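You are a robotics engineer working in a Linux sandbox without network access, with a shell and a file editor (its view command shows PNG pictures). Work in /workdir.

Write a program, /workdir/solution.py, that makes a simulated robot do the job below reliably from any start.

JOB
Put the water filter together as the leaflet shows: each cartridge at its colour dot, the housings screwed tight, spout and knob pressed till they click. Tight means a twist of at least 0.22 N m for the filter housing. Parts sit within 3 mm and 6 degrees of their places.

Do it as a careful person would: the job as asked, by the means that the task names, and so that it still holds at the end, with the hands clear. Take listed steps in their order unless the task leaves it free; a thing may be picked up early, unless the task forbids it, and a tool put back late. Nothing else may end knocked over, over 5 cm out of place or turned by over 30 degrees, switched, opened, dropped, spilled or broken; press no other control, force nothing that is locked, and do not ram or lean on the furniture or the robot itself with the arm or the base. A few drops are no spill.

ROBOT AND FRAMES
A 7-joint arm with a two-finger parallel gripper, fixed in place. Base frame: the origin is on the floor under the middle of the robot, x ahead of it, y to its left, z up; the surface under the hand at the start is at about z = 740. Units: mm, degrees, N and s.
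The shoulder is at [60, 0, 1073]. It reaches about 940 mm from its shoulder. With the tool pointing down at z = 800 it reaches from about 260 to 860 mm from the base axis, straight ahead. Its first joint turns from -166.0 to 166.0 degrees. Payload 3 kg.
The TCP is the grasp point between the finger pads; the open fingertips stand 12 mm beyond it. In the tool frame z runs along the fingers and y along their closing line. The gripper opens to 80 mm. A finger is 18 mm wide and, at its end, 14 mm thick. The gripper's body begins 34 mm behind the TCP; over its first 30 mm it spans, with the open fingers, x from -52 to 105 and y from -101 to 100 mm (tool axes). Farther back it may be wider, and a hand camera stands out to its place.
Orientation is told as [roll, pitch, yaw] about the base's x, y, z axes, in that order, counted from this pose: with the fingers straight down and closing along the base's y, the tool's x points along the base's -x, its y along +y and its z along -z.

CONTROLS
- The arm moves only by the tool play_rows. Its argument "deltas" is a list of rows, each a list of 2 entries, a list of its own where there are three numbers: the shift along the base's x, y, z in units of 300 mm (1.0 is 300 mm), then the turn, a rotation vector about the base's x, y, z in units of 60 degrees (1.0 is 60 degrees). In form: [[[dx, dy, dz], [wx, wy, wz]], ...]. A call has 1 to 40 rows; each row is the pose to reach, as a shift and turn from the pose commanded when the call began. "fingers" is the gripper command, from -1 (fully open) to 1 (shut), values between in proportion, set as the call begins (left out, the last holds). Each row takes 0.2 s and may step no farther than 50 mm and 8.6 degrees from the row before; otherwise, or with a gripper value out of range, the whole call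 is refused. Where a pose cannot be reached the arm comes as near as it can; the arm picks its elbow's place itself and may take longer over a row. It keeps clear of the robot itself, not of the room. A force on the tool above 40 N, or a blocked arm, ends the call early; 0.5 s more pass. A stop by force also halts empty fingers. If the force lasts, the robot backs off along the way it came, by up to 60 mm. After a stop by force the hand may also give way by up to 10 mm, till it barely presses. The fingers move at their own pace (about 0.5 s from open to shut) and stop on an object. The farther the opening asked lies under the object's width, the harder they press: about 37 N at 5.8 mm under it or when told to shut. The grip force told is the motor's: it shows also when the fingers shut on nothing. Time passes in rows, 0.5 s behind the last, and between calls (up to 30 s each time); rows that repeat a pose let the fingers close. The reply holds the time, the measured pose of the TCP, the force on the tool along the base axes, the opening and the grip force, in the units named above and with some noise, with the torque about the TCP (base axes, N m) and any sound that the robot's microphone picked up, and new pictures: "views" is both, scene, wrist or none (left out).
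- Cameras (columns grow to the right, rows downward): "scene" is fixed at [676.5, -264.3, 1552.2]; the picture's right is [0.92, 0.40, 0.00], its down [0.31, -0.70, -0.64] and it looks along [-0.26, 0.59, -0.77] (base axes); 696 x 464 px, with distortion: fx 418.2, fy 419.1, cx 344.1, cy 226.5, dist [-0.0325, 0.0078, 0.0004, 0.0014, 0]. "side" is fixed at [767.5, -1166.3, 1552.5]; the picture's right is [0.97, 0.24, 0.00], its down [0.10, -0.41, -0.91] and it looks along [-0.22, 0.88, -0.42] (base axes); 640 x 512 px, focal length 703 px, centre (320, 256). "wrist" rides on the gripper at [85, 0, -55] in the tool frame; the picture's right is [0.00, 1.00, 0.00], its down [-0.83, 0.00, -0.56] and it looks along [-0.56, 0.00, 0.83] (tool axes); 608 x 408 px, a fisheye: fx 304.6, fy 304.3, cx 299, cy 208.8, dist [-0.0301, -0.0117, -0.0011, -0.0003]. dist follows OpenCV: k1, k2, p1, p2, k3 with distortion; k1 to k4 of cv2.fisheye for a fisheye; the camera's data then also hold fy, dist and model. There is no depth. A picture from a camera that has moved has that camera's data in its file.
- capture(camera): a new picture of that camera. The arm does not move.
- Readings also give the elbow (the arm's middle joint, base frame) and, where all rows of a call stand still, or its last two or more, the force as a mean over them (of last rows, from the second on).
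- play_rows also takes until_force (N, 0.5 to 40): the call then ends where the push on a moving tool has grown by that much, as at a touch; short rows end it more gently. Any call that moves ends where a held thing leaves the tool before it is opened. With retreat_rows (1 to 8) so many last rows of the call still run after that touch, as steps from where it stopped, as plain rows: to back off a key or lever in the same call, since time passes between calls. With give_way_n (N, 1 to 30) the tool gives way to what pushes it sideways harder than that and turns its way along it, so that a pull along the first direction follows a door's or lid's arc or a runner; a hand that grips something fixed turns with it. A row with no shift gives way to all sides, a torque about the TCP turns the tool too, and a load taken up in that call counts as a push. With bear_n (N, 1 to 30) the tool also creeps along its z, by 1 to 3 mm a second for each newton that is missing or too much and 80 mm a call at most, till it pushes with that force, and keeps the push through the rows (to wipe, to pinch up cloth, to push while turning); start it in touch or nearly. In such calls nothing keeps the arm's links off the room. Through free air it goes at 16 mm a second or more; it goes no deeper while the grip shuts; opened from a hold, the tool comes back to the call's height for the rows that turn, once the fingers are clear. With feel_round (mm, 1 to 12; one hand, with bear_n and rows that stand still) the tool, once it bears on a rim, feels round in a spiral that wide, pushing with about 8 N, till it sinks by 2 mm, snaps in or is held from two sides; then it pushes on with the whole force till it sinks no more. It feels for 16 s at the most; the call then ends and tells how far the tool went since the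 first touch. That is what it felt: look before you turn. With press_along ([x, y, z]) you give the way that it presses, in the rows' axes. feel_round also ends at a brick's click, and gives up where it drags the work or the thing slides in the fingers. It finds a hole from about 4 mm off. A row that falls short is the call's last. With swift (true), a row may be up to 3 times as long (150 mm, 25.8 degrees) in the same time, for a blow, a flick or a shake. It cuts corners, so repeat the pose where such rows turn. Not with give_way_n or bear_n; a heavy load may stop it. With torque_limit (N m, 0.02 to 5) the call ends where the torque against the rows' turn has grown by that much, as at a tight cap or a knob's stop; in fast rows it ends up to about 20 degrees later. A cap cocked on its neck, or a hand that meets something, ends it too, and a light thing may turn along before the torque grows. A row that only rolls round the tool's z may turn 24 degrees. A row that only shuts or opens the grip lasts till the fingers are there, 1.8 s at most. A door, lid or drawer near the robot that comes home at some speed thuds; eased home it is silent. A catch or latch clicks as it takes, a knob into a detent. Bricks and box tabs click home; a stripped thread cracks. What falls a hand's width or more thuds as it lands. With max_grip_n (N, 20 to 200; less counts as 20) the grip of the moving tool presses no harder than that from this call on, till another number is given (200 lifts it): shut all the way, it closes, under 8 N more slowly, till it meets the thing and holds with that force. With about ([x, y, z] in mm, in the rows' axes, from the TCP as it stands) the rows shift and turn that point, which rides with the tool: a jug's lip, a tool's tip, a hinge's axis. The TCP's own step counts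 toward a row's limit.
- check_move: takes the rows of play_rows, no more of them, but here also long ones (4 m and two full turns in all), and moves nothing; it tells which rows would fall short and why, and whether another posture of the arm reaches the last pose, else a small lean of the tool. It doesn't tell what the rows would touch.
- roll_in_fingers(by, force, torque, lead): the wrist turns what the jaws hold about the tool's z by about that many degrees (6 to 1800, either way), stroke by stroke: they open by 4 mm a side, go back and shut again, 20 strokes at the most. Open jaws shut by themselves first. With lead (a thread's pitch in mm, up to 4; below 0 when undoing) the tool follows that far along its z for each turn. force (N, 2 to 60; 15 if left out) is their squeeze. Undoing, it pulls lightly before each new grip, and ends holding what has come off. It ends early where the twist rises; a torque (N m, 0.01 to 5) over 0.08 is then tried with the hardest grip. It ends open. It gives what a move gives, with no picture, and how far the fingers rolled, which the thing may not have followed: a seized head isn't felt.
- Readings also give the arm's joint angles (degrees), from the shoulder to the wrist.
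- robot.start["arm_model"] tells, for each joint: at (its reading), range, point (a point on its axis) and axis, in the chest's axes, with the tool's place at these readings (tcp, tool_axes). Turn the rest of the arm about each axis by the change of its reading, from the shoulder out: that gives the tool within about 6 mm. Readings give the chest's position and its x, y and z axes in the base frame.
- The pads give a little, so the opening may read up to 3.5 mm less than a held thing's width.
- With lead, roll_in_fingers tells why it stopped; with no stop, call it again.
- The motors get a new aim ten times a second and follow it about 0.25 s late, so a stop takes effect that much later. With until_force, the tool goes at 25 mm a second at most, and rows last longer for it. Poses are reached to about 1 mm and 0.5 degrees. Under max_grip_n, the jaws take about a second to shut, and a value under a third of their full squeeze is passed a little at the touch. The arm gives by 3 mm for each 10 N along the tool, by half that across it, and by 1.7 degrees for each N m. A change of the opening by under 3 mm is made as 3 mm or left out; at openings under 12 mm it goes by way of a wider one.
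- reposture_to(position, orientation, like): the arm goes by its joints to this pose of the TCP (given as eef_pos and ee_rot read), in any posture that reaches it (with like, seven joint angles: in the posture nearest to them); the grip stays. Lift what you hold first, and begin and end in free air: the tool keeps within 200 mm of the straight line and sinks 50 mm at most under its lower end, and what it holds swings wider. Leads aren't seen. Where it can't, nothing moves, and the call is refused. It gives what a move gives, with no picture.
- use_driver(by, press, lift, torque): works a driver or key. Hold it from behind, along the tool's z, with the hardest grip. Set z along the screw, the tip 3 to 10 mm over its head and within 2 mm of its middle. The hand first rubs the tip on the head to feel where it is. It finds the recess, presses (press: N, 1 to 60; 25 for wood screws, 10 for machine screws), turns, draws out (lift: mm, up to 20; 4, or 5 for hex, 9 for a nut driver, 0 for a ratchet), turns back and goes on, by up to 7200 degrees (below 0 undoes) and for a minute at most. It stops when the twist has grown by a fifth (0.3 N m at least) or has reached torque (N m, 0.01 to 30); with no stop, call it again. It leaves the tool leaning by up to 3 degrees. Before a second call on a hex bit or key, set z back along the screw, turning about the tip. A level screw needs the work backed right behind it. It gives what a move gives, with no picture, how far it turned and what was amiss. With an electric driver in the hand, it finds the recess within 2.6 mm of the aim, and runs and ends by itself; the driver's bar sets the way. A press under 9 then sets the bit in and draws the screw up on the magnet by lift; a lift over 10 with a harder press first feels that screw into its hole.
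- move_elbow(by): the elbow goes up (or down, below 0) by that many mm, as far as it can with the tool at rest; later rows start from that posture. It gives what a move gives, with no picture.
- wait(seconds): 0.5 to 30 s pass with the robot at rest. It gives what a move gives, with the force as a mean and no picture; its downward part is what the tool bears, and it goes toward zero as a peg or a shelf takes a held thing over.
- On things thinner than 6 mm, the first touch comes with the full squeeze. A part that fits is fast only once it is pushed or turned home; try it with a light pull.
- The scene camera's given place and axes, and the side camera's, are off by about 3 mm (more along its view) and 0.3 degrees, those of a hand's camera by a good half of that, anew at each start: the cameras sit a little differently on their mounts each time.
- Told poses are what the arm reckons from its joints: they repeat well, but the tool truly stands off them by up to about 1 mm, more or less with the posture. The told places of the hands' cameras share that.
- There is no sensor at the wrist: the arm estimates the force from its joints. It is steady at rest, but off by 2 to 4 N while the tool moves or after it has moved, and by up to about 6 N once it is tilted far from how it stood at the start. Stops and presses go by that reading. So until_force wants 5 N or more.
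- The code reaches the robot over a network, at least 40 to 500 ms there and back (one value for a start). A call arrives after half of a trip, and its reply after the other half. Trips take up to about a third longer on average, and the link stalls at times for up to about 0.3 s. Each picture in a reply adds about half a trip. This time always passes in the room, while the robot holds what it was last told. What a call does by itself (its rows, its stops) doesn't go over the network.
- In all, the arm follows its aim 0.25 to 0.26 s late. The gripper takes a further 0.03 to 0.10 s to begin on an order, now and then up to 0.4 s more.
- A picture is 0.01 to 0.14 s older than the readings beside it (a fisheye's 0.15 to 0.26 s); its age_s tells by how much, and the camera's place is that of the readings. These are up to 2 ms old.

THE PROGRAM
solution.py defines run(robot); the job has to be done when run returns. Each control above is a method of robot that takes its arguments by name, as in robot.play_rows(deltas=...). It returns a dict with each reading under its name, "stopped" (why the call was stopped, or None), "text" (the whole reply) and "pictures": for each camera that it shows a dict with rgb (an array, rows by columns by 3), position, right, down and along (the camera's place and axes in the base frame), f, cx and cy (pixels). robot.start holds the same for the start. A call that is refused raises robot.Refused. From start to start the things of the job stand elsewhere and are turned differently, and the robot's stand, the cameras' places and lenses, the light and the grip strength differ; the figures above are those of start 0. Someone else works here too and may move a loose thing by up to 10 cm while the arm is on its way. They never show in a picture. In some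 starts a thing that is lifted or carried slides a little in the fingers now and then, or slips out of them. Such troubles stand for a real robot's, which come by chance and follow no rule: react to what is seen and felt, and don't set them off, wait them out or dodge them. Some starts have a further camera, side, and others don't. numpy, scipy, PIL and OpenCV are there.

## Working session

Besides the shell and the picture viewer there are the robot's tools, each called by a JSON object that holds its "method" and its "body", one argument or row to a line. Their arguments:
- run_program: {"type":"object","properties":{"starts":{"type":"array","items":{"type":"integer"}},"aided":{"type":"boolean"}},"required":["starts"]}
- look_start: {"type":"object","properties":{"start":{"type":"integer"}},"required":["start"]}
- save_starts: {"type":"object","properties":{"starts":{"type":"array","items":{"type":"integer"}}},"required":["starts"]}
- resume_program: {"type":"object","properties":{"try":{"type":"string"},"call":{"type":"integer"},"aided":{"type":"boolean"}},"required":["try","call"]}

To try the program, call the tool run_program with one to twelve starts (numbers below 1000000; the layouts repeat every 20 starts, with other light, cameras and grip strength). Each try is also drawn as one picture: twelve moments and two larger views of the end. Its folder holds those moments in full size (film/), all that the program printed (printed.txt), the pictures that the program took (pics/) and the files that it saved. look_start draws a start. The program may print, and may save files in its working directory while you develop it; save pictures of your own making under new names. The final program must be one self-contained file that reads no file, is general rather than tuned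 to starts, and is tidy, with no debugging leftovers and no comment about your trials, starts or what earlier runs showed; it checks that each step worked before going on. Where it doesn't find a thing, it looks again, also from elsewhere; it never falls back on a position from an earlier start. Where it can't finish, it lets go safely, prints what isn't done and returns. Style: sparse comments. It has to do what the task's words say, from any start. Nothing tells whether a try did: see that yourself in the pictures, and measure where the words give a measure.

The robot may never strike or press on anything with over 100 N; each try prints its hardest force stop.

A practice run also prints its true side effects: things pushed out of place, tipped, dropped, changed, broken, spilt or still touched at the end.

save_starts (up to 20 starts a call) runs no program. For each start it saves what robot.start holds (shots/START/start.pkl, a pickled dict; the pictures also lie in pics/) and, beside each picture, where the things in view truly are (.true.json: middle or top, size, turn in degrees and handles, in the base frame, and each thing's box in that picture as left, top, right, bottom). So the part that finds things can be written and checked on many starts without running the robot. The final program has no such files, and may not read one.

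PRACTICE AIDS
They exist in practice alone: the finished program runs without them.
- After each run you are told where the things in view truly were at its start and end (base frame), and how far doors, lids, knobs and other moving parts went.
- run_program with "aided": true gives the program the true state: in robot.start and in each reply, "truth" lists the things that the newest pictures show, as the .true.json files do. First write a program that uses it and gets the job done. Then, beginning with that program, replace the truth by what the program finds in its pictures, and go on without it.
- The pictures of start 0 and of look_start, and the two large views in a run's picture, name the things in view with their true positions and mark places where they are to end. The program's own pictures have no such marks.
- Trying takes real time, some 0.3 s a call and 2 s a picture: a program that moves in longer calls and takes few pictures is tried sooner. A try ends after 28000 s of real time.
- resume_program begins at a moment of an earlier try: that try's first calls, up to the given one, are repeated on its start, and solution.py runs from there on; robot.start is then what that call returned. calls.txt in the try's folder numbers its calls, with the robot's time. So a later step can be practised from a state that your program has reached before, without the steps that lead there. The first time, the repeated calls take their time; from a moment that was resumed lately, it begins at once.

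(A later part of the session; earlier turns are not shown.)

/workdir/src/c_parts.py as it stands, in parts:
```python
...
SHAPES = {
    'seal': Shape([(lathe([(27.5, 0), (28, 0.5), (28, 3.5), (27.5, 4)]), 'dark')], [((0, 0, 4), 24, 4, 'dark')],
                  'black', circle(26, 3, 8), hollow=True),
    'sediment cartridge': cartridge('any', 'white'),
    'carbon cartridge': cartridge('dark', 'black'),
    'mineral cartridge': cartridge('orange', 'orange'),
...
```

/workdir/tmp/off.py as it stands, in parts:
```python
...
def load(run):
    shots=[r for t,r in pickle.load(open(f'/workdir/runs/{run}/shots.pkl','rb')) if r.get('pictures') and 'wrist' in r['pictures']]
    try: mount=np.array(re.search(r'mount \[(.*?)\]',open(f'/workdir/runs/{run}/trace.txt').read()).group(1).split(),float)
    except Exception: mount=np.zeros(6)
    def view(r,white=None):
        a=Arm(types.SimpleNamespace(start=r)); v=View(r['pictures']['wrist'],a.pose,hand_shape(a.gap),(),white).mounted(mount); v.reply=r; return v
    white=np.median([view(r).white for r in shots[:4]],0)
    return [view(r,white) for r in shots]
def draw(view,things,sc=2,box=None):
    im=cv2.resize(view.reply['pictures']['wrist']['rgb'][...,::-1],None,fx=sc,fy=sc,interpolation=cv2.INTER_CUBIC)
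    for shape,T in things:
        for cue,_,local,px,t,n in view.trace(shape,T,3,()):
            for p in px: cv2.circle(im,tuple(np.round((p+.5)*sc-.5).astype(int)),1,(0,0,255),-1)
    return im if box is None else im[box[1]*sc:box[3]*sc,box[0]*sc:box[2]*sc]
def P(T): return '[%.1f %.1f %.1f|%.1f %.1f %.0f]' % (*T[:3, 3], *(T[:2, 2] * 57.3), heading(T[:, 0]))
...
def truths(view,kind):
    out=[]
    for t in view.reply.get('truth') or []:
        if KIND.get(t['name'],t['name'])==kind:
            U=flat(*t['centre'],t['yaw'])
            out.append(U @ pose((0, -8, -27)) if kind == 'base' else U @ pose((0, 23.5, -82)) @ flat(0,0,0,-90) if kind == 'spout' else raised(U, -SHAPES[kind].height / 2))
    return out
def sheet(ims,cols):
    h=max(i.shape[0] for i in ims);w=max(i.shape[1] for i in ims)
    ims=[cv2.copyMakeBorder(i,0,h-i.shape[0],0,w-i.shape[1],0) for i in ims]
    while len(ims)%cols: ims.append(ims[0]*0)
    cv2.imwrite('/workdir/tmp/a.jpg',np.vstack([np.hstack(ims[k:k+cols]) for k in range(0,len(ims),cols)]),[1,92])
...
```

```bash
cd /workdir && cat src/f_job.py src/z_dev.py
```

```text
# ---------------------------------------------------------------- the work

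HOVER = 35.0
CLEAR = 925.0
TIGHT = 0.5


def tray_of(kind):
    return next(name for name, kinds in PACKED.items() if kind in kinds)


class Job:
    def __init__(self, robot):
        self.arm = Arm(robot)
        self.bench = Bench(self.arm)
        self.origin, self.lost = None, None

    def grips(self, kind, T):
        part = PARTS[kind]
        if kind == 'spout':
            return [T @ tool_pose(part.grip, 180, part.lean)]
        x, y, z = part.grip
        z = max(z, 12.6) if T[2, 3] < TABLE + TRAY_RIM - 2 else z
        return [flat(*T[:3, 3], yaw) @ tool_pose((x, side * y, z), 0, part.lean)
                for yaw in range(0, 360, 5) for side in ((1, -1) if y else (1,))]

    def take(self, kind, T):
        """Grips a part where it stands; tells whether it was still there."""
        arm, bench, part, shape = self.arm, self.bench, PARTS[kind], SHAPES[kind]
        proud = max(0, shape.height - part.grip[2])
        tool = bench.roomiest(self.grips(kind, T), part.opening, T)
        arm.travel(within_reach(at_height(tool, max(TRAVEL, tool[2, 3] + proud + 80))), gap=80)
        if not bench.unchanged(bench.look()):
            return False
        arm.descend(raised(tool, proud + 35), gap=part.opening)
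        seen = bench.refind(bench.look(), kind, T, 6)
        if seen is None:
            return False
        tool = seen @ inv(T) @ tool if kind == 'spout' else pose(seen[:3, 3] - T[:3, 3]) @ tool
        arm.descend(raised(tool, proud + 16))
        arm.descend(tool, step=4)
        arm.settle(tool)
        arm.fingers(0)
        if abs(arm.gap - part.width) > 3:
            arm.fingers(part.opening)
            raise Trouble(f'the fingers did not get the {kind}')
        bench.loose[kind] = [U for U in bench.loose[kind] if U is not T]
        self.origin = seen if kind == 'spout' else flat(*seen[:3, 3], heading(tool[:, 1]) - 90)
        bench.in_hand, bench.held = kind, inv(arm.pose) @ self.origin
        return True

    def pick(self, kind):
        """Lifts the nearest part of a kind."""
        arm, bench = self.arm, self.bench
        for _ in range(4):
            if bench.loose[kind] and self.take(kind, min(bench.loose[kind], key=lambda T: apart(T, pose(SHOULDER)))):
                if not arm.move(raised(arm.pose, 25), step=6):
                    raise Trouble(f'the {kind} did not come up')
                return
            bench.scan(tray_of(kind), self.lost)
        raise Trouble(f'no {kind} was found')

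    def bring(self, kind, xy):
        """Carries the held part to just over its seat; gives the tool's pose that has it home."""
        arm, bench, part = self.arm, self.bench, PARTS[kind]
        for _ in range(3):
            turns = (-90,) if kind == 'spout' else range(0, 360, 5)
            tools = [bench.base @ flat(*xy, part.home, turn) @ inv(bench.held) for turn in turns]
            seat = inv(bench.base) @ bench.roomiest(tools, part.width + 8) @ bench.held
            hover = at_height(seat, part.entry + HOVER)
            if apart(arm.pose @ bench.held, bench.base @ seat) > 8:
                arm.travel(within_reach(at_height(bench.base @ seat @ inv(bench.held), max(TRAVEL, CLEAR + part.grip[2]))))
            for _ in range(3):
                view = bench.look()
                bench.measure_held(view)
                if not bench.follow_base(view, xy):
                    break
                tool = bench.base @ hover @ inv(bench.held)
                if abs(arm.pose[2, 3] - tool[2, 3]) < 25 and norm(rotvec(tool @ inv(arm.pose))) < 4:
                    seat = bench.base @ seat
                    return (self.cartridge_top(view, xy, seat) if kind == 'cap' else seat) @ inv(bench.held)
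                arm.descend(tool)
            bench.find_base()
        raise Trouble('the base could not be made out')

    def cartridge_top(self, view, xy, seat):
        """A cartridge may lean in its neck, so the cap goes where its top is seen."""
        kind, T = next((kind, T) for kind, T in self.bench.fitted if kind in CARTRIDGES and norm(T[:2, 3] - xy) < 10)
        T, support = fit([view], SHAPES[kind], self.bench.base @ T, (1, 1, 0.3, 1, 1, 0))
        return pose((apply(T, (0, 0, 100)) - seat[:3, 3]) * (1, 1, 0)) @ seat if support > 0.35 else seat

    def insert(self, kind, xy):
        """Lowers the held part into its seat; if it lands on a rim, looks again and then feels for the way in."""
        arm, bench, part = self.arm, self.bench, PARTS[kind]
        for attempt in range(4):
            home = self.bring(kind, xy)

            def at(foot):
                return raised(home, foot - part.home)

            arm.descend(at(part.entry + 5))
            arm.settle(at(part.entry + 5), bench.held[:3, 3])
            if kind == 'seal':
                arm.move(at(part.entry + 2), step=1, until_force=6)
                return
            if kind != 'housing' or (arm.feel(at(part.entry - 8), step=1.5) and arm.feel(at(NECK_TOP + 3), step=4)):
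                arm.feel(at(THREAD_START + 1 if kind == 'housing' else part.home + 1), step=1.2, force=7)
            arm.press(7)
            if attempt and arm.pose[2, 3] > at(part.inside)[2, 3]:
                arm.press(10, feel_round=3)
            if arm.pose[2, 3] < at(part.inside)[2, 3]:
                return
            arm.move(at(part.entry + HOVER), step=8)
        raise Trouble(f'the {kind} does not go onto its seat')

    def let_go(self):
        self.arm.fingers(PARTS[self.bench.in_hand].width + 9)
        self.bench.in_hand = None

    def push_down(self, kind, xy, gap, foot, across=None):
        """Presses a part on its seat with the fingertips till its foot is at a height; tells whether it got there."""
        arm, bench, part = self.arm, self.bench, PARTS[kind]
        tips = (*xy, foot + SHAPES[kind].height)
        turns = range(0, 360, 5) if across is None else [across + flip + d for flip in (0, 180) for d in range(-20, 21, 5)]
        home = bench.roomiest([bench.base @ tool_pose(tips, yaw, part.lean) @ pose((0, 0, -12)) for yaw in turns], gap)
        start = raised(home, part.inside - foot + 7)
        arm.rise(start[2, 3] + 12)
        arm.swing(at_height(home, arm.pose[2, 3]), step=15, gap=gap)
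        arm.descend(start)
        arm.settle(start)
        arm.move(raised(home, 2), step=1.5, until_force=6)
        arm.push(home[2, 3], 30, click=kind == 'knob')
        return abs(arm.pose[2, 3] - home[2, 3]) < 2.2

    def seat_seal(self, xy):
        """First flush with the neck's rim, which centres it, then down the neck; crosswise if it hangs."""
        for across in (90, 0, 45, 135):
            self.push_down('seal', xy, 38, NECK_TOP - SHAPES['seal'].height, across)
            self.push_down('seal', xy, 50, SLAB, across)
            if self.is_home('seal', xy):
                return
        raise Trouble('the seal does not go down its neck')

    def regrip(self, xy):
        """Lets go of a housing on its thread, turns the wrist back and takes it by its middle again."""
        arm, bench = self.arm, self.bench
        housing = at_height(arm.pose @ bench.held, max((arm.pose @ bench.held)[2, 3], TABLE + PARTS['housing'].home))
        self.let_go()
        back = arm.roll + 170
        arm.move(tool_pose(arm.pose[:3, 3], heading(arm.pose[:, 1]) - 90 + back), spin=back)
        housing, support = fit([bench.look()], SHAPES['housing'], flat(*housing[:3, 3]), (2, 2, 0.5, 0, 0, 0), reaches=(9, 5, 3, 2))
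        if support < 0.3:
            raise Trouble('the housing is not on its neck')
        arm.settle(tool_pose((*housing[:2, 3], arm.pose[2, 3]), heading(arm.pose[:, 1]) - 90))
        arm.fingers(0)
        bench.in_hand, bench.held = 'housing', inv(arm.pose) @ housing

    def screw(self, xy):
        """Turns the held housing down its thread, stroke by stroke, till it holds the twist at rest."""
        arm = self.arm
        for _ in range(9):
            if arm.roll > 60:
                self.regrip(xy)
            if arm.twist(min(280, 95 - arm.roll), 8, bear_n=6, torque_limit=0.3):
                if any(arm.nudge(2) > TIGHT for _ in range(8)):
                    arm.nudge(-1)
                    return
        raise Trouble('the housing does not get tight')

    def inspect(self, kind, xy):
        """Looks at a seat from over it; gives the pose of the part that is on it, or None."""
        arm, bench, part, shape = self.arm, self.bench, PARTS[kind], SHAPES[kind]
        seat = bench.base @ flat(*xy, part.home, -90)
        height = TABLE + part.home + shape.height + 55
        if apart(arm.pose, seat) > 10:
            tool = bench.roomiest([bench.base @ tool_pose((*xy, height - TABLE), yaw, part.lean) for yaw in range(0, 360, 5)], 80)
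            arm.travel(within_reach(at_height(tool, TRAVEL)), gap=80)
            arm.descend(tool)
        arm.rise(height)
        view = bench.look()
        others = [(SHAPES[k], bench.base @ T) for k, T in bench.fitted if norm(T[:2, 3] - xy) > 10]
        places = seat[:3, 3] + grid(np.arange(-6, 6.1, 1.5), np.arange(-6, 6.1, 1.5), np.arange(-3, 20))
        score, T = search([view], shape, places, [attitude(seat)], 2, others)[0]
        T, support = fit([view], shape, T, (1, 1, 1.5, 1, 1, 3 * (kind == 'spout')), others)
        return T if score > 0.3 and support > 0.3 else None

    def is_home(self, kind, xy):
        T = self.inspect(kind, xy)
        if T is None:
            return False
        off = inv(self.bench.base @ flat(*xy, PARTS[kind].home, -90)) @ T
        return off[2, 3] < 2.7 and norm(rotvec(off)) < 4.5

    def fasten(self, kind, xy):
        """Takes a part that is on its seat, in the hand or not, all the way home."""
        arm, bench, part = self.arm, self.bench, PARTS[kind]
        arm.clicked = False
        if bench.in_hand:
            if kind == 'housing':
                self.screw(xy)
            elif kind != 'seal':
                rest = (arm.pose @ bench.held)[2, 3] - TABLE - part.home
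                arm.push(arm.pose[2, 3] - rest, 30 if kind == 'spout' else 18, click=kind in ('knob', 'spout'))
            self.let_go()
        if kind == 'seal':
            return self.seat_seal(xy)
        if kind in ('cap', *CARTRIDGES) or (kind == 'knob' and not arm.clicked):
            if not self.push_down(kind, xy, 3, part.home):
                raise Trouble(f'the {kind} does not go home')
        if not self.is_home(kind, xy):
            raise Trouble(f'the {kind} is not home on its seat')

    def put_back(self):
        """Sets the held part down where it came from."""
        arm, tool = self.arm, self.origin @ inv(self.bench.held)
        arm.travel(within_reach(at_height(tool, max(TRAVEL, CLEAR + PARTS[self.bench.in_hand].grip[2]))))
        arm.feel(raised(tool, 25)) and arm.feel(tool, step=2, force=6)
        self.let_go()

    def install(self, kind, xy):
        arm, bench = self.arm, self.bench
        seated = None
        for attempt in range(6):
            try:
                if attempt:
                    if bench.in_hand and arm.gap > PARTS[kind].width / 2:
                        self.put_back()
                    bench.in_hand = None
                    bench.find_base()
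                    seated = self.inspect(kind, xy)
                    if seated is None:
                        bench.scan(tray_of(kind), self.lost)
                if seated is None:
                    self.pick(kind)
                    self.insert(kind, xy)
                elif kind in ('housing', 'spout'):
                    self.take(kind, seated)
                self.fasten(kind, xy)
                return bench.add(kind, bench.base @ flat(*xy, PARTS[kind].home, -90))
            except Trouble as trouble:
                print(f'Trying the {kind} again: {trouble}.')
                self.lost = arm.pose[:3, 3]
        raise Trouble(f'the {kind} could not be fitted')

    def steps(self):
        yield from (('seal', xy) for xy in NECKS)
        yield from zip(self.bench.order, NECKS)
        yield from ((kind, xy) for kind in ('cap', 'housing') for xy in NECKS)
        yield from (('knob', STEM), ('trim ring', BOSS), ('spout', BOSS))


def run(robot):
    job = Job(robot)
    try:
        job.bench.survey()
        for kind, xy in job.steps():
            job.install(kind, xy)
        print('The water filter is put together.')
    except Trouble as trouble:
        print('Not finished:', trouble)
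    job.arm.rise(TRAVEL + 50)


# ================================================================ development tracing
import pickle as _pickle, time as _time, traceback as _tb
_log = open('trace.txt', 'w', buffering=1)
_shots = []
_KIND = {'housing seal': 'seal', 'cartridge cap': 'cap', 'filter housing': 'housing', 'valve knob': 'knob', 'spout trim ring': 'trim ring', 'swivel spout': 'spout', 'water filter base': 'base'}
_state = {'calls': 0, 'job': None, 'truth': {}}
def _say(*a): print(*a, file=_log)
def _p(T): return 'None' if T is None else '[%.1f %.1f %.1f|%.1f %.1f %.0f]' % (*T[:3, 3], *(T[:2, 2] * 57.3), heading(T[:, 0]))
def _name(shape): return next((k for k, s in SHAPES.items() if s is shape), 'base')
def _true(kind, T):
    c = []
    for t in _state['truth']:
        if _KIND.get(t['name'], t['name']) == kind:
            U = flat(*t['centre'], t['yaw'])
            U = U @ pose((0, -8, -27)) if kind == 'base' else U @ pose((0, 23.5, -82)) if kind == 'spout' else raised(U, -SHAPES[kind].height / 2)
            c.append((norm(U[:3, 3] - T[:3, 3]), (T[:3, 3] - U[:3, 3]).round(1).tolist(), t['tilt']))
    return 'err %s tilt %s' % min(c)[1:] if c else ''
def _wrap(owner, name, after):
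    f = owner[name] if isinstance(owner, dict) else getattr(owner, name)
    def g(*a, **k):
        r = f(*a, **k)
        after(r, *a, **k)
        return r
    owner.__setitem__(name, g) if isinstance(owner, dict) else setattr(owner, name, g)
def _before(owner, name):
    f = getattr(owner, name)
    def g(s, *a, **k):
        _say('>>', name, *[x for x in a if isinstance(x, (str, tuple))], 'cpu', round(_time.process_time()))
        try: return f(s, *a, **k)
        except Trouble as t:
            _say('!! trouble in', name, t); raise
    setattr(owner, name, g)
def _rows(ok, s, steps, gap=None, **o):
    r = s.reply; _state['calls'] += 1
    if r.get('truth'): _state['truth'] = r['truth']
    if 'views' in o:
        _shots.append((str(_state['calls']), r)); _say(_state['calls'], 'LOOK', len(_shots) - 1, r['eef_pos'], r['ee_rot']); return
    o = {k[:5]: v for k, v in o.items() if k not in ('press_along', 'max_grip_n')}
    _say(_state['calls'], r['time'], len(steps), o or '', '' if gap is None else f'g{gap}', r['eef_pos'], r['ee_rot'], 'F', r['ft_force'], 'M', r['moment'][2], 'gap', r['finger_gap'], r['grasp_force'], 'j7', r['joint angles'][6],
         *(['HEARD', r['heard']] if r.get('heard') else []), *(['STOP', r['stopped'].replace('stopped in ','').replace('the force on the tool changed by as much as was asked','touch').split(';')[0][:70]] if r['stopped'] else []), *[l for l in r['text'].split('\n') if 'feel' in l or 'felt' in l])
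_rows0 = Arm.rows
def _rows1(s, steps, gap=None, **o):
    try: return _rows0(s, steps, gap, **o)
    finally: _rows(None, s, steps, gap, **o)
Arm.rows = _rows1
_wrap(globals(), 'fit', lambda r, v, sh, T, *a, **k: _say('   fit', _name(sh), _p(r[0]), 'moved', _p(inv(T) @ r[0]), 'sup %.2f' % r[1], _true(_name(sh), r[0])))
_wrap(globals(), 'search', lambda r, v, sh, *a, **k: _say('   search', _name(sh), '%.2f' % r[0][0], _p(r[0][1])))
_wrap(Bench, 'calibrate', lambda r, s: _say('   mount', s.mount.round(2), _p(s.base), _true('base', s.base), s.order))
_wrap(Bench, 'find', lambda r, s, kind, *a: _say('   FOUND', kind, [_true(kind, T) or _p(T) for T in r]))
_wrap(Job, 'inspect', lambda r, s, kind, xy: _say('   SEAT', kind, _p(None if r is None else inv(s.bench.base @ flat(*xy, PARTS[kind].home, -90)) @ r)))
_wrap(Job, '__init__', lambda r, s, robot: _state.update(job=s))
for _n in ('scan', 'find_base', 'calibrate'): _before(Bench, _n)
for _n in [n for n in vars(Job) if n[0] != '_' and n not in ('grips', 'steps', 'is_home', 'cartridge_top')]: _before(Job, _n)
_run = run
def run(robot):
    try: _run(robot)
    except Exception:
        _say(_tb.format_exc()); raise
    finally:
        _pickle.dump(_shots, open('shots.pkl', 'wb'))
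        print('cpu', round(_time.process_time()), 'looks', len(_shots))
```

```bash
cd /workdir && cat tmp/t7.py tmp/off.py tmp/tr.sh; ls runs | tail -8; ls tmp | head -80
```

```text
from off import *
body=lathe([(17.8, 0), (17.8, 7.8), (14.2, 12)])
var={'bore':SHAPES['trim ring'],
 'any3':Shape([(body,None)],[((0,0,12),11.6,0,'any'),((0,0,12),14.2,0,'any'),((0,0,7.8),17.8,0,'any')],'grey',circle(13,12,6)),
 'any3s':Shape([(body,'any')],[((0,0,12),11.6,0,'any'),((0,0,12),14.2,0,'any'),((0,0,7.8),17.8,0,'any')],'grey',circle(13,12,6)),
 'mix':Shape([(body,None)],[((0,0,12),11.6,0,'light'),((0,0,12),14.2,0,'any'),((0,0,7.8),17.8,0,'any')],'grey',circle(13,12,6))}
ims=[]
for run in ('025_start11','025_start17'):
    V=load(run)
    idx=[i for i,v in enumerate(V) if truths(v,'trim ring') and apart(truths(v,'trim ring')[0],v.tool)<6][:5]
    for i in idx:
        T=truths(V[i],'trim ring')[0]; oth=[(assembly([]),b) for b in truths(V[i],'base')]
        line=f'{run} {i}'
        for n,sh in var.items():
            sh.colour=None
            s,U=search([V[i]],sh,T[:3,3]+grid(np.arange(-6,6.1,1),np.arange(-6,6.1,1),np.arange(-3,12) if i!=idx[0] else (0,)),[attitude(T)],1.5,oth)[0]
            U,sup=fit([V[i]],sh,U,(1,1,1.5,1,1,0),oth)
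            line+=f' | {n} {s:.2f} {sup:.2f} {(U[:3,3]-T[:3,3]).round(1)} {np.degrees(np.arccos(U[2,2])):.1f}'
            if n=='any3s' and i!=idx[0]: ims.append(crop(V[i],[(sh,U)],T[:3,3]+6*UP,62,3))
        print(line)
    T=truths(V[10],'trim ring')[0]
    for n,sh in var.items():
        sh.colour='grey'
        h=Bench.distinct(search(V[10:12],sh,T[:3,3]+square(240,3)+(1,1.3,0)),6,0)
        print(n,[(round(float(s),2),round(fit(V[10:12],sh,U,UPRIGHT,reaches=(3,2,1.5))[1],2),round(apart(T,U))) for s,U in h])
sheet(ims,4)
import sys,pickle,re,cv2,numpy as np,types
src=''.join(open(f'/workdir/src/{n}.py').read() for n in ('a_geom','b_vision','c_parts','d_arm','e_bench','f_job'))
exec(compile(src,'sol','exec'),globals())
def load(run):
    shots=[r for t,r in pickle.load(open(f'/workdir/runs/{run}/shots.pkl','rb')) if r.get('pictures') and 'wrist' in r['pictures']]
    try: mount=np.array(re.search(r'mount \[(.*?)\]',open(f'/workdir/runs/{run}/trace.txt').read()).group(1).split(),float)
    except Exception: mount=np.zeros(6)
    def view(r,white=None):
        a=Arm(types.SimpleNamespace(start=r)); v=View(r['pictures']['wrist'],a.pose,hand_shape(a.gap),(),white).mounted(mount); v.reply=r; return v
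    white=np.median([view(r).white for r in shots[:4]],0)
    return [view(r,white) for r in shots]
def draw(view,things,sc=2,box=None):
    im=cv2.resize(view.reply['pictures']['wrist']['rgb'][...,::-1],None,fx=sc,fy=sc,interpolation=cv2.INTER_CUBIC)
    for shape,T in things:
        for cue,_,local,px,t,n in view.trace(shape,T,3,()):
            for p in px: cv2.circle(im,tuple(np.round((p+.5)*sc-.5).astype(int)),1,(0,0,255),-1)
    return im if box is None else im[box[1]*sc:box[3]*sc,box[0]*sc:box[2]*sc]
def P(T): return '[%.1f %.1f %.1f|%.1f %.1f %.0f]' % (*T[:3, 3], *(T[:2, 2] * 57.3), heading(T[:, 0]))
KIND = {'housing seal': 'seal', 'cartridge cap': 'cap', 'filter housing': 'housing', 'valve knob': 'knob', 'spout trim ring': 'trim ring', 'swivel spout': 'spout', 'water filter base': 'base'}
def truths(view,kind):
    out=[]
    for t in view.reply.get('truth') or []:
        if KIND.get(t['name'],t['name'])==kind:
            U=flat(*t['centre'],t['yaw'])
            out.append(U @ pose((0, -8, -27)) if kind == 'base' else U @ pose((0, 23.5, -82)) @ flat(0,0,0,-90) if kind == 'spout' else raised(U, -SHAPES[kind].height / 2))
    return out
def sheet(ims,cols):
    h=max(i.shape[0] for i in ims);w=max(i.shape[1] for i in ims)
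    ims=[cv2.copyMakeBorder(i,0,h-i.shape[0],0,w-i.shape[1],0) for i in ims]
    while len(ims)%cols: ims.append(ims[0]*0)
    cv2.imwrite('/workdir/tmp/a.jpg',np.vstack([np.hstack(ims[k:k+cols]) for k in range(0,len(ims),cols)]),[1,92])
def crop(view,things,p,half,sc):
    c=view.project(np.array(p,float)).round().astype(int); x=np.clip(c[0],half,608-half);y=np.clip(c[1],half,408-half)
    return draw(view,things,sc,(x-half,y-half,x+half,y+half))
#!/bin/sh
# tr.sh RUN from-pattern to-pattern
awk -v a="$2" -v b="$3" '$0 ~ a {f=1} f && b!="" && $0 ~ b {exit} f' runs/$1/trace.txt | cut -c1-${4:-230}
020_start17
021_start17
022_start17
023_start17
024_start11
024_start17
025_start11
025_start17
a.jpg
a.png
b.jpg
ba.pkl
ba.py
c.jpg
d.py
exp_tail.py
grid.py
h.py
he.pkl
lay.py
leaf.pkl
leaf.py
m_scene_0.jpg
m_scene_12.jpg
m_scene_18.jpg
m_scene_6.jpg
m_side_0.jpg
m_side_12.jpg
m_side_18.jpg
m_side_6.jpg
m_wrist_0.jpg
m_wrist_12.jpg
m_wrist_18.jpg
m_wrist_6.jpg
mont.py
o1
o2
off.py
prof.py
prof2.py
show.py
t1.py
t2.py
t3.py
t4.py
t5.py
t6.py
t7.py
tr.sh
trace.txt
```

```bash
cd /workdir && for r in runs/025*; do echo $r; grep -n "install trim\|install spout\|install knob" $r/trace.txt; done; tmp/tr.sh 025_start11 "install trim" "XXXX" 150 | grep -v "^[0-9]* [0-9.]* [0-9]* " | head -70
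```

```text
runs/025_start11
1148:>> install knob (143.1, -26.65) cpu 43
1218:>> install trim ring (135.1, 20.25) cpu 44
1276:>> install spout (135.1, 20.25) cpu 45
runs/025_start17
1125:>> install knob (143.1, -26.65) cpu 41
1183:>> install trim ring (135.1, 20.25) cpu 42
>> install trim ring (135.1, 20.25) cpu 44
>> pick trim ring cpu 44
>> take trim ring cpu 44
683 LOOK 90 [690.7, 3.5, 999.5] [-0.1, -7.9, 20.0]
685 LOOK 91 [690.3, 3.3, 794.1] [-0.1, -7.9, 20.1]
>> insert trim ring (135.1, 20.25) cpu 45
>> bring trim ring (135.1, 20.25) cpu 45
697 LOOK 92 [637.8, 255.7, 999.5] [0.1, -7.8, -176.3]
699 LOOK 93 [637.2, 255.1, 841.7] [-0.4, -6.3, -176.3]
>> fasten trim ring (135.1, 20.25) cpu 45
>> let_go cpu 45
>> inspect trim ring (135.1, 20.25) cpu 45
713 LOOK 94 [635.8, 255.2, 837.6] [-0.2, -6.1, -176.3]
>> install spout (135.1, 20.25) cpu 45
>> pick spout cpu 45
>> take spout cpu 45
716 LOOK 95 [842.1, 147.5, 999.9] [-0.1, -14.8, 45.2]
718 LOOK 96 [842.9, 147.2, 943.7] [-0.1, -14.8, 44.9]
>> insert spout (135.1, 20.25) cpu 45
>> bring spout (135.1, 20.25) cpu 45
725 LOOK 97 [638.5, 254.2, 1062.5] [0.0, -15.0, 48.8]
727 LOOK 98 [634.7, 251.7, 968.9] [-0.4, -16.8, 48.9]
>> fasten spout (135.1, 20.25) cpu 46
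>> let_go cpu 46
>> inspect spout (135.1, 20.25) cpu 46
740 LOOK 99 [634.7, 253.2, 992.4] [-0.5, -16.2, 50.0]
```

```bash
cd /workdir && tmp/tr.sh 025_start11 "install knob" "XXXX" 170 | cut -c1-170 | head -190 | grep -v "search"
```

```text
>> install knob (143.1, -26.65) cpu 43
>> pick knob cpu 43
>> take knob cpu 43
641 1317.5 3   [563.3, 292.3, 1000.0] [0.0, 0.1, 23.7] F [-1.6, 0.0, -0.9] M -0.2 gap 64.2 0.0 j7 8.8
642 1320.1 10  g80 [737.6, 47.9, 999.8] [0.1, 0.1, 10.0] F [-2.2, 1.2, 0.3] M -0.06 gap 80.0 0.0 j7 -4.7
643 LOOK 85 [737.5, 48.2, 1000.0] [0.1, 0.1, 10.0]
   fit knob [737.2 49.1 744.0|0.0 0.0 0] moved [0.1 0.5 -0.0|0.0 0.0 0] sup 0.61 err [2.2, 0.1, 0.5] tilt 0
   fit trim ring [690.7 3.1 744.0|0.0 0.0 0] moved [0.9 0.7 -0.0|0.0 0.0 0] sup 0.87 err [1.7, -0.9, -0.0] tilt 0
   fit spout [843.9 148.9 746.0|0.0 0.0 -135] moved [2.3 -0.1 0.0|0.0 0.0 0] sup 0.58 err [2.3, 0.3, 0.0] tilt 0
644 1329.8 14 {'until': 8} g35 [736.2, 48.3, 798.1] [0.1, 0.0, 10.0] F [-1.8, 0.2, 1.0] M 0.0 gap 35.0 0.2 j7 -3.9
645 LOOK 86 [736.1, 48.3, 798.1] [0.1, 0.1, 10.0]
   fit knob [735.8 49.1 743.9|0.0 0.0 0] moved [0.3 0.4 -0.1|0.0 0.0 0] sup 0.71 err [0.8, 0.1, 0.4] tilt 0
646 1332.2 2 {'until': 8}  [736.1, 49.2, 779.1] [0.0, -0.4, 10.0] F [-2.2, 0.6, 1.1] M -0.04 gap 35.0 0.1 j7 -3.7
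647 1334.4 8 {'until': 8}  [735.9, 49.1, 759.3] [-0.4, 0.2, 10.0] F [-2.5, 0.6, 1.4] M -0.05 gap 35.0 0.1 j7 -3.3
648 1336.3 6  g0 [735.9, 49.1, 759.2] [-0.4, 0.2, 10.0] F [-2.3, 0.6, 1.3] M -0.04 gap 25.1 35.1 j7 -3.3
649 1338.5 8   [735.9, 49.0, 784.5] [-0.4, 0.2, 10.0] F [-2.5, 0.0, -1.0] M 0.09 gap 25.1 35.5 j7 -3.4
>> insert knob (143.1, -26.65) cpu 44
>> bring knob (143.1, -26.65) cpu 44
650 1341.2 10   [735.5, 48.8, 1000.0] [-0.4, 0.2, 9.9] F [-2.4, 0.8, -0.2] M 0.12 gap 25.1 34.5 j7 -4.4
651 1345.0 16   [615.1, 215.1, 1000.2] [0.0, -0.2, 113.7] F [-2.4, 0.1, -0.4] M 0.05 gap 25.1 35.6 j7 -88.4
652 LOOK 87 [615.0, 215.1, 1000.2] [-0.5, 0.0, 114.1]
   fit knob [615.9 214.3 984.2|0.0 -0.3 114] moved [-1.0 -0.6 -0.6|-0.1 0.0 0] sup 0.89 err [0.9, -0.7, -0.3] tilt 0
   fit knob [616.4 213.0 984.9|-1.5 3.0 114] moved [0.6 -0.4 0.1|-0.4 0.0 0] sup 0.89 err [1.4, -2.0, 0.4] tilt 0
   fit base [524.0 330.1 740.0|0.0 0.0 -42] moved [-1.7 2.1 0.0|0.0 0.0 -1] sup 0.73 err [0.4, 0.0, 0.0] tilt 0
653 1353.4 12 {'until': 8}  [612.1, 216.3, 832.5] [-0.4, 0.3, 113.3] F [-1.7, 0.7, 0.5] M -0.1 gap 25.1 35.1 j7 -81.2
654 LOOK 88 [612.1, 216.2, 832.6] [-0.4, 0.3, 113.3]
   fit knob [612.9 215.4 817.2|0.0 -0.1 113] moved [0.2 0.1 0.6|-0.1 -0.0 -0] sup 0.88 err [0.9, -0.6, -0.3] tilt 0
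   fit knob [612.0 217.1 816.3|2.3 -5.3 113] moved [-0.5 0.2 0.8|0.2 0.0 -0] sup 0.88 err [0.0, 1.1, -1.2] tilt 0
   fit base [523.1 328.7 740.0|0.0 0.0 -41] moved [-0.5 -0.9 0.0|0.0 0.0 1] sup 0.94 err [-0.6, -1.3, 0.0] tilt 0
655 1356.3 3 {'until': 8}  [612.5, 215.0, 802.7] [-0.3, 0.3, 113.3] F [-2.0, 0.5, 0.8] M 0.02 gap 25.1 35.4 j7 -80.1
656 1360.3 17 {'until': 7}  [612.1, 214.9, 787.0] [-0.2, 0.5, 113.6] F [-1.6, 0.6, 0.6] M 0.01 gap 25.1 34.7 j7 -79.5
657 1362.3 7 {'bear_': 7}  [612.2, 215.4, 786.5] [-0.3, 0.6, 113.6] F [-1.7, 0.7, 6.0] M -0.01 gap 25.1 34.8 j7 -79.4
>> fasten knob (143.1, -26.65) cpu 44
658 1364.2 7 {'bear_': 6}  [612.2, 215.3, 786.7] [-0.3, 0.5, 113.6] F [-1.9, 1.1, 5.9] M 0.01 gap 25.1 35.3 j7 -79.4
659 1366.2 7 {'bear_': 10}  [612.4, 215.2, 786.6] [-0.4, 0.6, 113.6] F [-3.2, 0.4, 10.1] M 0.0 gap 25.1 35.0 j7 -79.4
660 1368.2 7 {'bear_': 14}  [612.4, 215.1, 786.6] [-0.4, 0.5, 113.6] F [-4.6, 1.2, 14.3] M 0.0 gap 25.1 35.2 j7 -79.4
661 1370.1 7 {'bear_': 18}  [612.4, 215.2, 786.5] [-0.4, 0.6, 113.6] F [-6.4, -1.2, 19.3] M 0.01 gap 25.1 35.1 j7 -79.3
662 1371.5 4 {'bear_': 1}  [611.9, 214.8, 786.6] [-0.2, 0.5, 113.6] F [-1.6, 3.0, 0.3] M 0.0 gap 25.1 34.7 j7 -79.5
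>> let_go cpu 44
663 1372.9 3  g34.2 [611.9, 214.8, 786.6] [-0.2, 0.5, 113.6] F [-2.0, 1.7, -0.2] M 0.0 gap 34.1 0.1 j7 -79.5
>> push_down knob (143.1, -26.65) cpu 44
664 1374.2 3   [611.7, 214.8, 828.8] [-0.2, 0.5, 113.6] F [-1.7, 0.5, -0.3] M -0.07 gap 34.1 0.0 j7 -81.0
665 1375.1 2  g3 [613.1, 214.6, 828.7] [0.1, -0.1, 118.9] F [-2.1, 0.7, 0.2] M 0.01 gap 2.2 0.1 j7 -86.6
666 1376.4 2 {'until': 8}  [613.5, 214.2, 817.3] [0.1, -0.1, 118.8] F [-1.0, 0.4, 0.7] M 0.07 gap 2.2 0.0 j7 -86.1
667 1377.3 2   [613.5, 214.2, 817.4] [0.1, -0.1, 118.8] F [-1.1, 0.2, 0.8] M 0.08 gap 2.2 0.1 j7 -86.1
668 1378.3 2   [612.4, 214.2, 817.3] [0.1, -0.1, 118.8] F [-1.4, 0.0, 0.8] M 0.08 gap 2.2 0.0 j7 -86.0
669 1379.3 2   [612.3, 214.2, 817.2] [0.1, -0.1, 118.8] F [-1.1, 0.2, 0.9] M 0.09 gap 2.2 0.1 j7 -86.0
670 1380.2 2   [613.4, 214.0, 817.1] [0.1, -0.1, 118.8] F [-1.4, 0.5, 0.5] M 0.09 gap 2.2 0.0 j7 -86.1
671 1383.4 13 {'until': 6}  [612.7, 214.3, 803.8] [-0.1, 0.5, 118.9] F [-0.9, 0.2, -0.2] M 0.04 gap 2.2 0.1 j7 -84.7
672 1385.4 7 {'bear_': 6}  [613.5, 214.7, 802.3] [-0.1, 0.5, 118.9] F [-3.3, -0.3, 6.6] M 0.01 gap 2.2 0.4 j7 -84.7
673 1387.3 7 {'bear_': 6}  [613.5, 214.8, 802.3] [-0.1, 0.5, 118.9] F [-2.2, -0.2, 5.3] M 0.01 gap 2.2 0.0 j7 -84.6
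674 1389.3 7 {'bear_': 10}  [613.5, 214.8, 802.2] [-0.1, 0.5, 118.9] F [-4.5, -0.9, 11.5] M 0.01 gap 2.2 0.2 j7 -84.6
675 1391.3 7 {'bear_': 14}  [613.4, 214.8, 802.2] [-0.2, 0.6, 118.8] F [-3.0, -1.3, 12.9] M 0.02 gap 2.2 0.5 j7 -84.5
676 1393.2 7 {'bear_': 18}  [613.5, 214.8, 802.1] [-0.2, 0.6, 118.8] F [-4.8, -1.9, 17.5] M 0.01 gap 2.2 0.5 j7 -84.5
677 1395.2 7 {'bear_': 22}  [612.9, 214.7, 801.1] [-0.1, 0.3, 118.5] F [-9.5, -3.2, 22.8] M -0.03 gap 2.5 1.0 j7 -84.5 HEARD snap
678 1396.6 4 {'bear_': 1}  [612.9, 214.6, 801.3] [-0.1, 0.3, 118.5] F [-1.7, 0.1, 1.0] M 0.01 gap 2.2 0.0 j7 -84.4
>> inspect knob (143.1, -26.65) cpu 44
679 1397.7 3   [612.6, 214.7, 844.4] [-0.1, 0.3, 118.5] F [-1.2, 0.8, -0.7] M -0.07 gap 2.2 0.1 j7 -86.1
680 LOOK 89 [612.7, 214.8, 844.4] [-0.1, 0.3, 118.5]
   fit knob [612.4 214.8 768.2|0.3 -0.0 -131] moved [-0.0 -0.7 -1.3|-0.2 0.2 0] sup 0.72 err [0.4, -0.2, -2.3] tilt 0
   SEAT knob [-0.0 -0.7 -2.3|-0.2 0.2 0]
>> install trim ring (135.1, 20.25) cpu 44
>> pick trim ring cpu 44
>> take trim ring cpu 44
681 1400.9 8   [613.0, 214.5, 1000.5] [-0.1, 0.3, 118.5] F [-1.7, 0.4, 0.1] M -0.12 gap 2.2 0.0 j7 -92.5
682 1404.8 17  g80 [690.8, 3.4, 999.4] [-0.1, -7.9, 20.0] F [-2.1, 1.3, -0.3] M -0.11 gap 80.0 0.0 j7 -20.9
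683 LOOK 90 [690.7, 3.5, 999.5] [-0.1, -7.9, 20.0]
   fit trim ring [690.4 3.0 744.0|0.0 0.0 0] moved [0.7 0.6 -0.0|0.0 0.0 0] sup 1.00 err [1.4, -1.0, -0.0] tilt 0
684 1414.7 14 {'until': 8} g44 [690.3, 3.4, 794.0] [-0.1, -7.9, 20.1] F [-1.0, 0.9, -0.4] M 0.03 gap 44.0 0.1 j7 -20.3
685 LOOK 91 [690.3, 3.3, 794.1] [-0.1, -7.9, 20.1]
   fit trim ring [690.0 3.1 743.9|0.0 0.0 0] moved [0.4 0.0 -0.1|0.0 0.0 0] sup 1.00 err [1.0, -0.9, -0.1] tilt 0
686 1417.0 2 {'until': 8}  [690.1, 2.8, 775.4] [0.3, -8.1, 20.0] F [-1.6, 0.5, 0.5] M 0.11 gap 44.0 0.1 j7 -20.8
687 1419.2 8 {'until': 8}  [690.3, 3.6, 758.7] [-0.1, -7.9, 20.1] F [-0.5, 0.7, 0.6] M 0.09 gap 44.0 0.1 j7 -20.2
688 1420.2 2   [690.3, 2.5, 758.7] [-0.1, -7.9, 20.1] F [-0.8, 0.5, 0.5] M 0.04 gap 44.0 0.0 j7 -20.3
689 1421.1 2   [689.2, 3.8, 759.0] [-0.1, -7.9, 20.1] F [-1.9, 1.1, -0.5] M 0.0 gap 44.0 0.0 j7 -20.2
690 1422.1 2   [690.4, 2.7, 758.8] [-0.1, -7.9, 20.1] F [-1.9, 1.3, 0.2] M 0.04 gap 44.0 0.2 j7 -20.3
691 1423.1 2   [690.4, 2.7, 758.9] [-0.1, -7.9, 20.1] F [-2.3, 1.2, 0.3] M 0.02 gap 44.0 0.0 j7 -20.3
692 1425.0 6  g0 [690.4, 2.8, 758.9] [-0.1, -7.9, 20.1] F [-2.1, 1.0, 0.3] M 0.03 gap 34.7 35.0 j7 -20.3
693 1427.2 8   [689.6, 2.7, 783.8] [-0.1, -7.9, 20.1] F [-3.2, -0.3, -0.3] M -0.04 gap 34.7 34.8 j7 -20.3
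>> insert trim ring (135.1, 20.25) cpu 45
>> bring trim ring (135.1, 20.25) cpu 45
694 1429.9 10   [689.6, 3.7, 999.4] [-0.1, -7.9, 20.1] F [-2.0, -0.4, -0.4] M -0.07 gap 34.7 34.5 j7 -20.9
695 1433.1 13   [662.4, 134.4, 1000.6] [-0.2, -8.2, 105.5] F [-1.4, 1.6, 0.3] M -0.02 gap 34.7 35.4 j7 -95.4
696 1436.0 12   [637.8, 256.0, 999.4] [0.1, -7.8, -176.2] F [-1.9, 0.2, -0.7] M 0.08 gap 34.7 34.7 j7 -152.4
697 LOOK 92 [637.8, 255.7, 999.5] [0.1, -7.8, -176.3]
   fit trim ring [639.4 255.3 984.8|1.5 0.2 -176] moved [-1.3 -0.0 0.3|-1.6 0.1 0] sup 0.47 err [0.4, -0.7, -0.2] tilt 0
   fit trim ring [634.0 255.1 977.7|-12.1 -0.4 -176] moved [1.2 -0.1 0.3|0.1 -0.2 0] sup 0.42 err [-5.0, -0.9, -7.3] tilt 0
   fit base [524.0 329.6 740.0|0.0 0.0 -42] moved [0.8 0.5 0.0|0.0 0.0 -0] sup 0.81 err [0.4, -0.5, 0.0] tilt 0
698 1444.1 11 {'until': 8}  [637.2, 255.1, 841.6] [-0.4, -6.3, -176.3] F [-1.0, 0.4, 0.7] M 0.15 gap 34.7 35.1 j7 -148.4
699 LOOK 93 [637.2, 255.1, 841.7] [-0.4, -6.3, -176.3]
   fit trim ring [639.6 255.0 826.7|0.2 -0.2 -176] moved [-0.4 -0.1 -0.4|-0.1 -0.2 -0] sup 0.42 err [1.6, 0.0, -0.3] tilt 2
   fit trim ring [646.2 255.6 812.5|-8.2 -0.9 -176] moved [-0.5 -0.2 -0.5|0.3 -0.0 0] sup 0.36 err [8.2, 0.6, -14.5] tilt 2
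   fit base [524.2 329.1 740.0|0.0 0.0 -41] moved [-0.6 1.5 0.0|0.0 0.0 -1] sup 0.82 err [0.6, -0.9, 0.0] tilt 0
700 1447.0 3 {'until': 8}  [635.8, 255.7, 812.2] [0.1, -6.3, -176.3] F [-2.5, 0.4, -0.6] M 0.1 gap 34.7 34.9 j7 -147.1
701 1448.0 2   [637.0, 254.7, 812.2] [0.1, -6.3, -176.3] F [-1.8, 1.1, -1.0] M 0.08 gap 34.7 34.9 j7 -147.3
702 1449.0 2   [636.9, 255.5, 812.2] [0.1, -6.3, -176.3] F [-2.2, 0.1, 0.0] M 0.09 gap 34.7 34.5 j7 -147.2
703 1449.9 2   [635.9, 255.6, 812.2] [0.1, -6.3, -176.3] F [-1.1, 0.4, 0.1] M 0.11 gap 34.7 35.4 j7 -147.1
704 1450.9 2   [636.9, 254.6, 811.8] [0.1, -6.3, -176.3] F [-2.5, -0.3, 0.0] M 0.02 gap 34.7 35.6 j7 -147.2
705 1456.5 25 {'until': 7}  [636.2, 255.0, 786.1] [-0.2, -6.1, -176.3] F [-1.4, 0.8, -0.3] M 0.14 gap 34.7 35.3 j7 -146.6
706 1458.4 7 {'bear_': 7}  [637.1, 255.3, 784.9] [-0.1, -6.0, -176.3] F [-1.1, 0.6, 6.7] M 0.14 gap 34.7 35.1 j7 -146.5
>> fasten trim ring (135.1, 20.25) cpu 45
707 1460.4 7 {'bear_': 6}  [637.0, 255.3, 784.9] [-0.1, -5.9, -176.3] F [-1.3, 0.4, 6.9] M 0.15 gap 34.7 34.3 j7 -146.5
708 1462.3 7 {'bear_': 10}  [637.1, 255.3, 784.9] [-0.1, -5.9, -176.3] F [-2.4, -0.1, 9.0] M 0.1 gap 34.7 34.6 j7 -146.5
709 1464.3 7 {'bear_': 14}  [637.1, 255.3, 784.8] [-0.2, -5.9, -176.2] F [-5.3, -1.7, 15.2] M 0.11 gap 34.7 34.4 j7 -146.5
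710 1465.7 4 {'bear_': 1}  [636.1, 255.1, 784.6] [-0.2, -6.1, -176.3] F [-2.3, 0.6, 1.2] M 0.12 gap 34.7 34.6 j7 -146.5
>> let_go cpu 45
711 1467.0 3  g44 [636.1, 255.1, 784.6] [-0.2, -6.1, -176.3] F [-2.1, 0.4, 0.8] M 0.13 gap 44.6 0.0 j7 -146.5
>> inspect trim ring (135.1, 20.25) cpu 45
712 1468.2 3   [635.8, 255.2, 837.8] [-0.2, -6.1, -176.3] F [-2.1, 0.7, -0.8] M 0.0 gap 44.6 0.0 j7 -147.7
713 LOOK 94 [635.8, 255.2, 837.6] [-0.2, -6.1, -176.3]
   fit trim ring [637.3 258.2 768.6|0.3 -0.2 -131] moved [1.1 0.7 0.6|-0.0 0.3 0] sup 0.43 err [0.3, 3.2, -1.4] tilt 0
   SEAT trim ring [-1.3 -3.4 -1.4|-0.0 0.3 0]
>> install spout (135.1, 20.25) cpu 45
>> pick spout cpu 45
>> take spout cpu 45
714 1471.2 8   [635.7, 255.0, 999.8] [-0.2, -6.1, -176.3] F [-2.1, -0.2, 0.0] M -0.06 gap 44.6 0.0 j7 -152.0
715 1476.2 22  g80 [842.1, 147.6, 999.9] [-0.1, -14.8, 45.2] F [-2.0, 1.0, 0.0] M -0.02 gap 79.7 0.0 j7 -37.6
716 LOOK 95 [842.1, 147.5, 999.9] [-0.1, -14.8, 45.2]
   fit spout [841.3 147.4 746.0|0.0 0.0 -135] moved [-1.1 -0.1 0.0|0.0 0.0 0] sup 0.60 err [-0.3, -1.2, 0.0] tilt 0
717 1480.1 6 {'until': 8} g26 [842.9, 147.2, 943.8] [-0.1, -14.8, 44.9] F [-2.1, 0.8, 2.4] M -0.04 gap 26.0 0.0 j7 -38.0
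718 LOOK 96 [842.9, 147.2, 943.7] [-0.1, -14.8, 44.9]
   fit spout [843.8 149.0 746.0|0.0 0.0 -135] moved [0.3 0.3 0.0|0.0 0.0 -0] sup 0.58 err [2.1, 0.4, 0.0] tilt 0
719 1482.5 2 {'until': 8}  [842.3, 147.4, 925.1] [0.2, -15.2, 44.3] F [-1.6, 0.3, 1.0] M -0.06 gap 26.0 0.2 j7 -38.0
720 1485.9 14 {'until': 8}  [842.2, 147.9, 883.7] [-0.1, -14.9, 44.9] F [-3.3, -0.4, 1.2] M -0.09 gap 26.0 0.1 j7 -38.6
721 1488.0 6  g0 [843.2, 147.9, 883.5] [-0.1, -14.9, 44.9] F [-1.8, -0.3, 1.1] M -0.09 gap 9.9 35.4 j7 -38.6
722 1490.2 8   [842.7, 148.0, 909.1] [-0.1, -14.9, 44.9] F [-1.6, -0.3, -0.9] M -0.02 gap 9.9 35.0 j7 -38.3
>> insert spout (135.1, 20.25) cpu 45
>> bring spout (135.1, 20.25) cpu 45
723 1492.4 8   [842.8, 147.9, 1063.0] [-0.1, -14.9, 44.9] F [-1.4, 0.9, -0.8] M -0.13 gap 9.9 34.6 j7 -36.2
724 1494.8 9   [638.3, 254.4, 1062.5] [0.0, -15.0, 48.8] F [-1.2, -0.2, -1.4] M -0.26 gap 9.9 35.1 j7 -30.1
725 LOOK 97 [638.5, 254.2, 1062.5] [0.0, -15.0, 48.8]
   fit spout [638.0 253.8 924.3|0.7 0.7 -131] moved [2.1 0.5 -0.7|-1.1 -0.1 -0] sup 0.64 err [-0.0, -0.4, -0.7] tilt 1
   fit spout [638.8 254.9 920.9|1.3 1.2 -132] moved [-0.9 0.4 0.2|0.1 0.1 -1] sup 0.77 err [0.8, 0.7, -4.1] tilt 1
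   fit base [523.7 330.0 740.0|0.0 0.0 -42] moved [-0.2 1.0 0.0|0.0 0.0 -0] sup 0.78 err [0.1, -0.1, 0.0] tilt 0
726 1500.3 8 {'until': 8}  [634.7, 251.8, 968.9] [-0.4, -16.8, 48.9] F [-2.0, 0.0, 0.5] M -0.11 gap 9.9 35.0 j7 -32.0
727 LOOK 98 [634.7, 251.7, 968.9] [-0.4, -16.8, 48.9]
   fit spout [638.4 255.1 827.9|-0.2 -0.6 -133] moved [0.2 -0.2 0.6|0.5 0.4 -1] sup 0.80 err [3.4, 2.9, -3.1] tilt 2
   fit spout [638.6 255.1 828.4|-1.0 -1.2 -132] moved [0.5 -0.0 0.0|-0.5 0.2 -0] sup 0.73 err [3.6, 2.9, -2.6] tilt 2
   fit base [523.7 329.5 740.0|0.0 0.0 -42] moved [-1.1 1.1 0.0|0.0 0.0 -0] sup 0.79 err [0.0, -0.5, 0.0] tilt 0
728 1503.4 3 {'until': 8}  [635.0, 252.2, 937.7] [-0.8, -16.5, 50.0] F [-1.4, 0.0, 0.1] M 0.07 gap 9.9 34.6 j7 -32.6
729 1504.4 2   [634.1, 252.1, 937.5] [-0.8, -16.5, 50.0] F [-2.1, 0.2, 0.2] M 0.0 gap 9.9 35.0 j7 -32.6
730 1509.0 20 {'until': 7}  [635.1, 253.2, 919.1] [-0.4, -16.2, 49.9] F [-0.9, 0.4, -0.3] M 0.05 gap 9.9 34.9 j7 -32.6
731 1510.9 7 {'bear_': 7}  [635.1, 253.2, 914.7] [-0.6, -16.2, 50.0] F [-1.2, 0.3, 6.8] M -0.02 gap 9.9 34.6 j7 -32.4
>> fasten spout (135.1, 20.25) cpu 46
732 1512.9 7 {'bear_': 6}  [635.5, 253.3, 914.8] [-0.5, -16.1, 49.9] F [-3.5, 2.1, 4.5] M -0.09 gap 9.9 34.5 j7 -32.4
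733 1514.8 7 {'bear_': 10}  [635.3, 253.4, 914.6] [-0.6, -16.2, 50.0] F [-2.0, 1.7, 9.1] M -0.07 gap 9.9 35.2 j7 -32.3
734 1516.8 7 {'bear_': 14}  [635.5, 253.5, 914.5] [-0.6, -16.3, 50.0] F [-2.3, 1.6, 12.9] M -0.07 gap 9.9 34.6 j7 -32.3
735 1518.8 7 {'bear_': 18}  [636.3, 253.5, 914.3] [-0.6, -16.2, 50.0] F [-3.4, 1.1, 18.2] M -0.07 gap 9.9 34.8 j7 -32.3
736 1520.8 7 {'bear_': 22}  [638.1, 255.6, 913.6] [-0.7, -16.4, 50.1] F [3.9, 6.3, 21.3] M -0.1 gap 9.9 34.9 j7 -32.3 HEARD snap
737 1522.1 4 {'bear_': 1}  [637.5, 254.9, 913.9] [-0.5, -16.6, 50.1] F [5.1, 5.7, 0.5] M -0.1 gap 9.9 35.3 j7 -32.7
>> let_go cpu 46
738 1524.9 3  g19.1 [638.3, 256.0, 913.8] [-0.5, -16.2, 50.1] F [-2.9, 0.9, 1.1] M -0.05 gap 18.9 0.0 j7 -32.3
>> inspect spout (135.1, 20.25) cpu 46
739 1526.7 6   [634.8, 253.2, 992.7] [-0.5, -16.3, 50.0] F [-1.2, 1.5, 0.0] M -0.24 gap 18.9 0.0 j7 -32.5
740 LOOK 99 [634.7, 253.2, 992.4] [-0.5, -16.2, 50.0]
   fit spout [640.3 256.3 772.7|0.2 0.3 -133] moved [0.5 1.5 -1.3|-0.3 -0.1 -2] sup 0.60 err [2.5, 1.9, -3.3] tilt 0
   SEAT spout [-2.8 0.6 -3.3|-0.3 -0.1 -2]
741 1528.8 3   [635.0, 253.2, 1050.0] [-0.5, -16.2, 50.1] F [-2.0, 0.6, 0.3] M -0.24 gap 18.9 0.1 j7 -32.1
```

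```bash
cd /workdir/tmp && cat > t8.py <<'E'
from off import *
V=load('025_start11')
ims=[]
for i in (96,97,98,99):
    T=truths(V[i],'spout')[0]
    ims.append(draw(V[i],[(SHAPES['spout'],T)],2,(150,0,460,330)))
    print(P(T),[t for t in V[i].reply['truth'] if 'swivel' in t['name']])
sheet(ims,2)
E
python t8.py
```

```text
[841.6 148.6 746.0|0.0 0.0 -135] [{'name': 'swivel spout', 'centre': [825.0, 132.0, 828.0], 'size': [26.0, 73.0, 164.0], 'yaw': -45.0, 'tilt': 0, 'foot_top_z': [746.0, 910.0]}]
[638.0 254.2 925.0|0.0 0.0 -133] [{'name': 'swivel spout', 'centre': [622.0, 237.0, 1007.0], 'size': [26.0, 73.0, 164.0], 'yaw': -43.0, 'tilt': 1, 'foot_top_z': [924.0, 1089.0]}]
[635.0 252.2 831.0|0.0 0.0 -133] [{'name': 'swivel spout', 'centre': [619.0, 235.0, 913.0], 'size': [26.0, 73.0, 164.0], 'yaw': -43.0, 'tilt': 2, 'foot_top_z': [829.0, 996.0]}]
[637.7 254.5 776.0|0.0 0.0 -132] [{'name': 'swivel spout', 'centre': [622.0, 237.0, 858.0], 'size': [26.0, 73.0, 164.0], 'yaw': -42.0, 'tilt': 0, 'foot_top_z': [776.0, 940.0]}]
```

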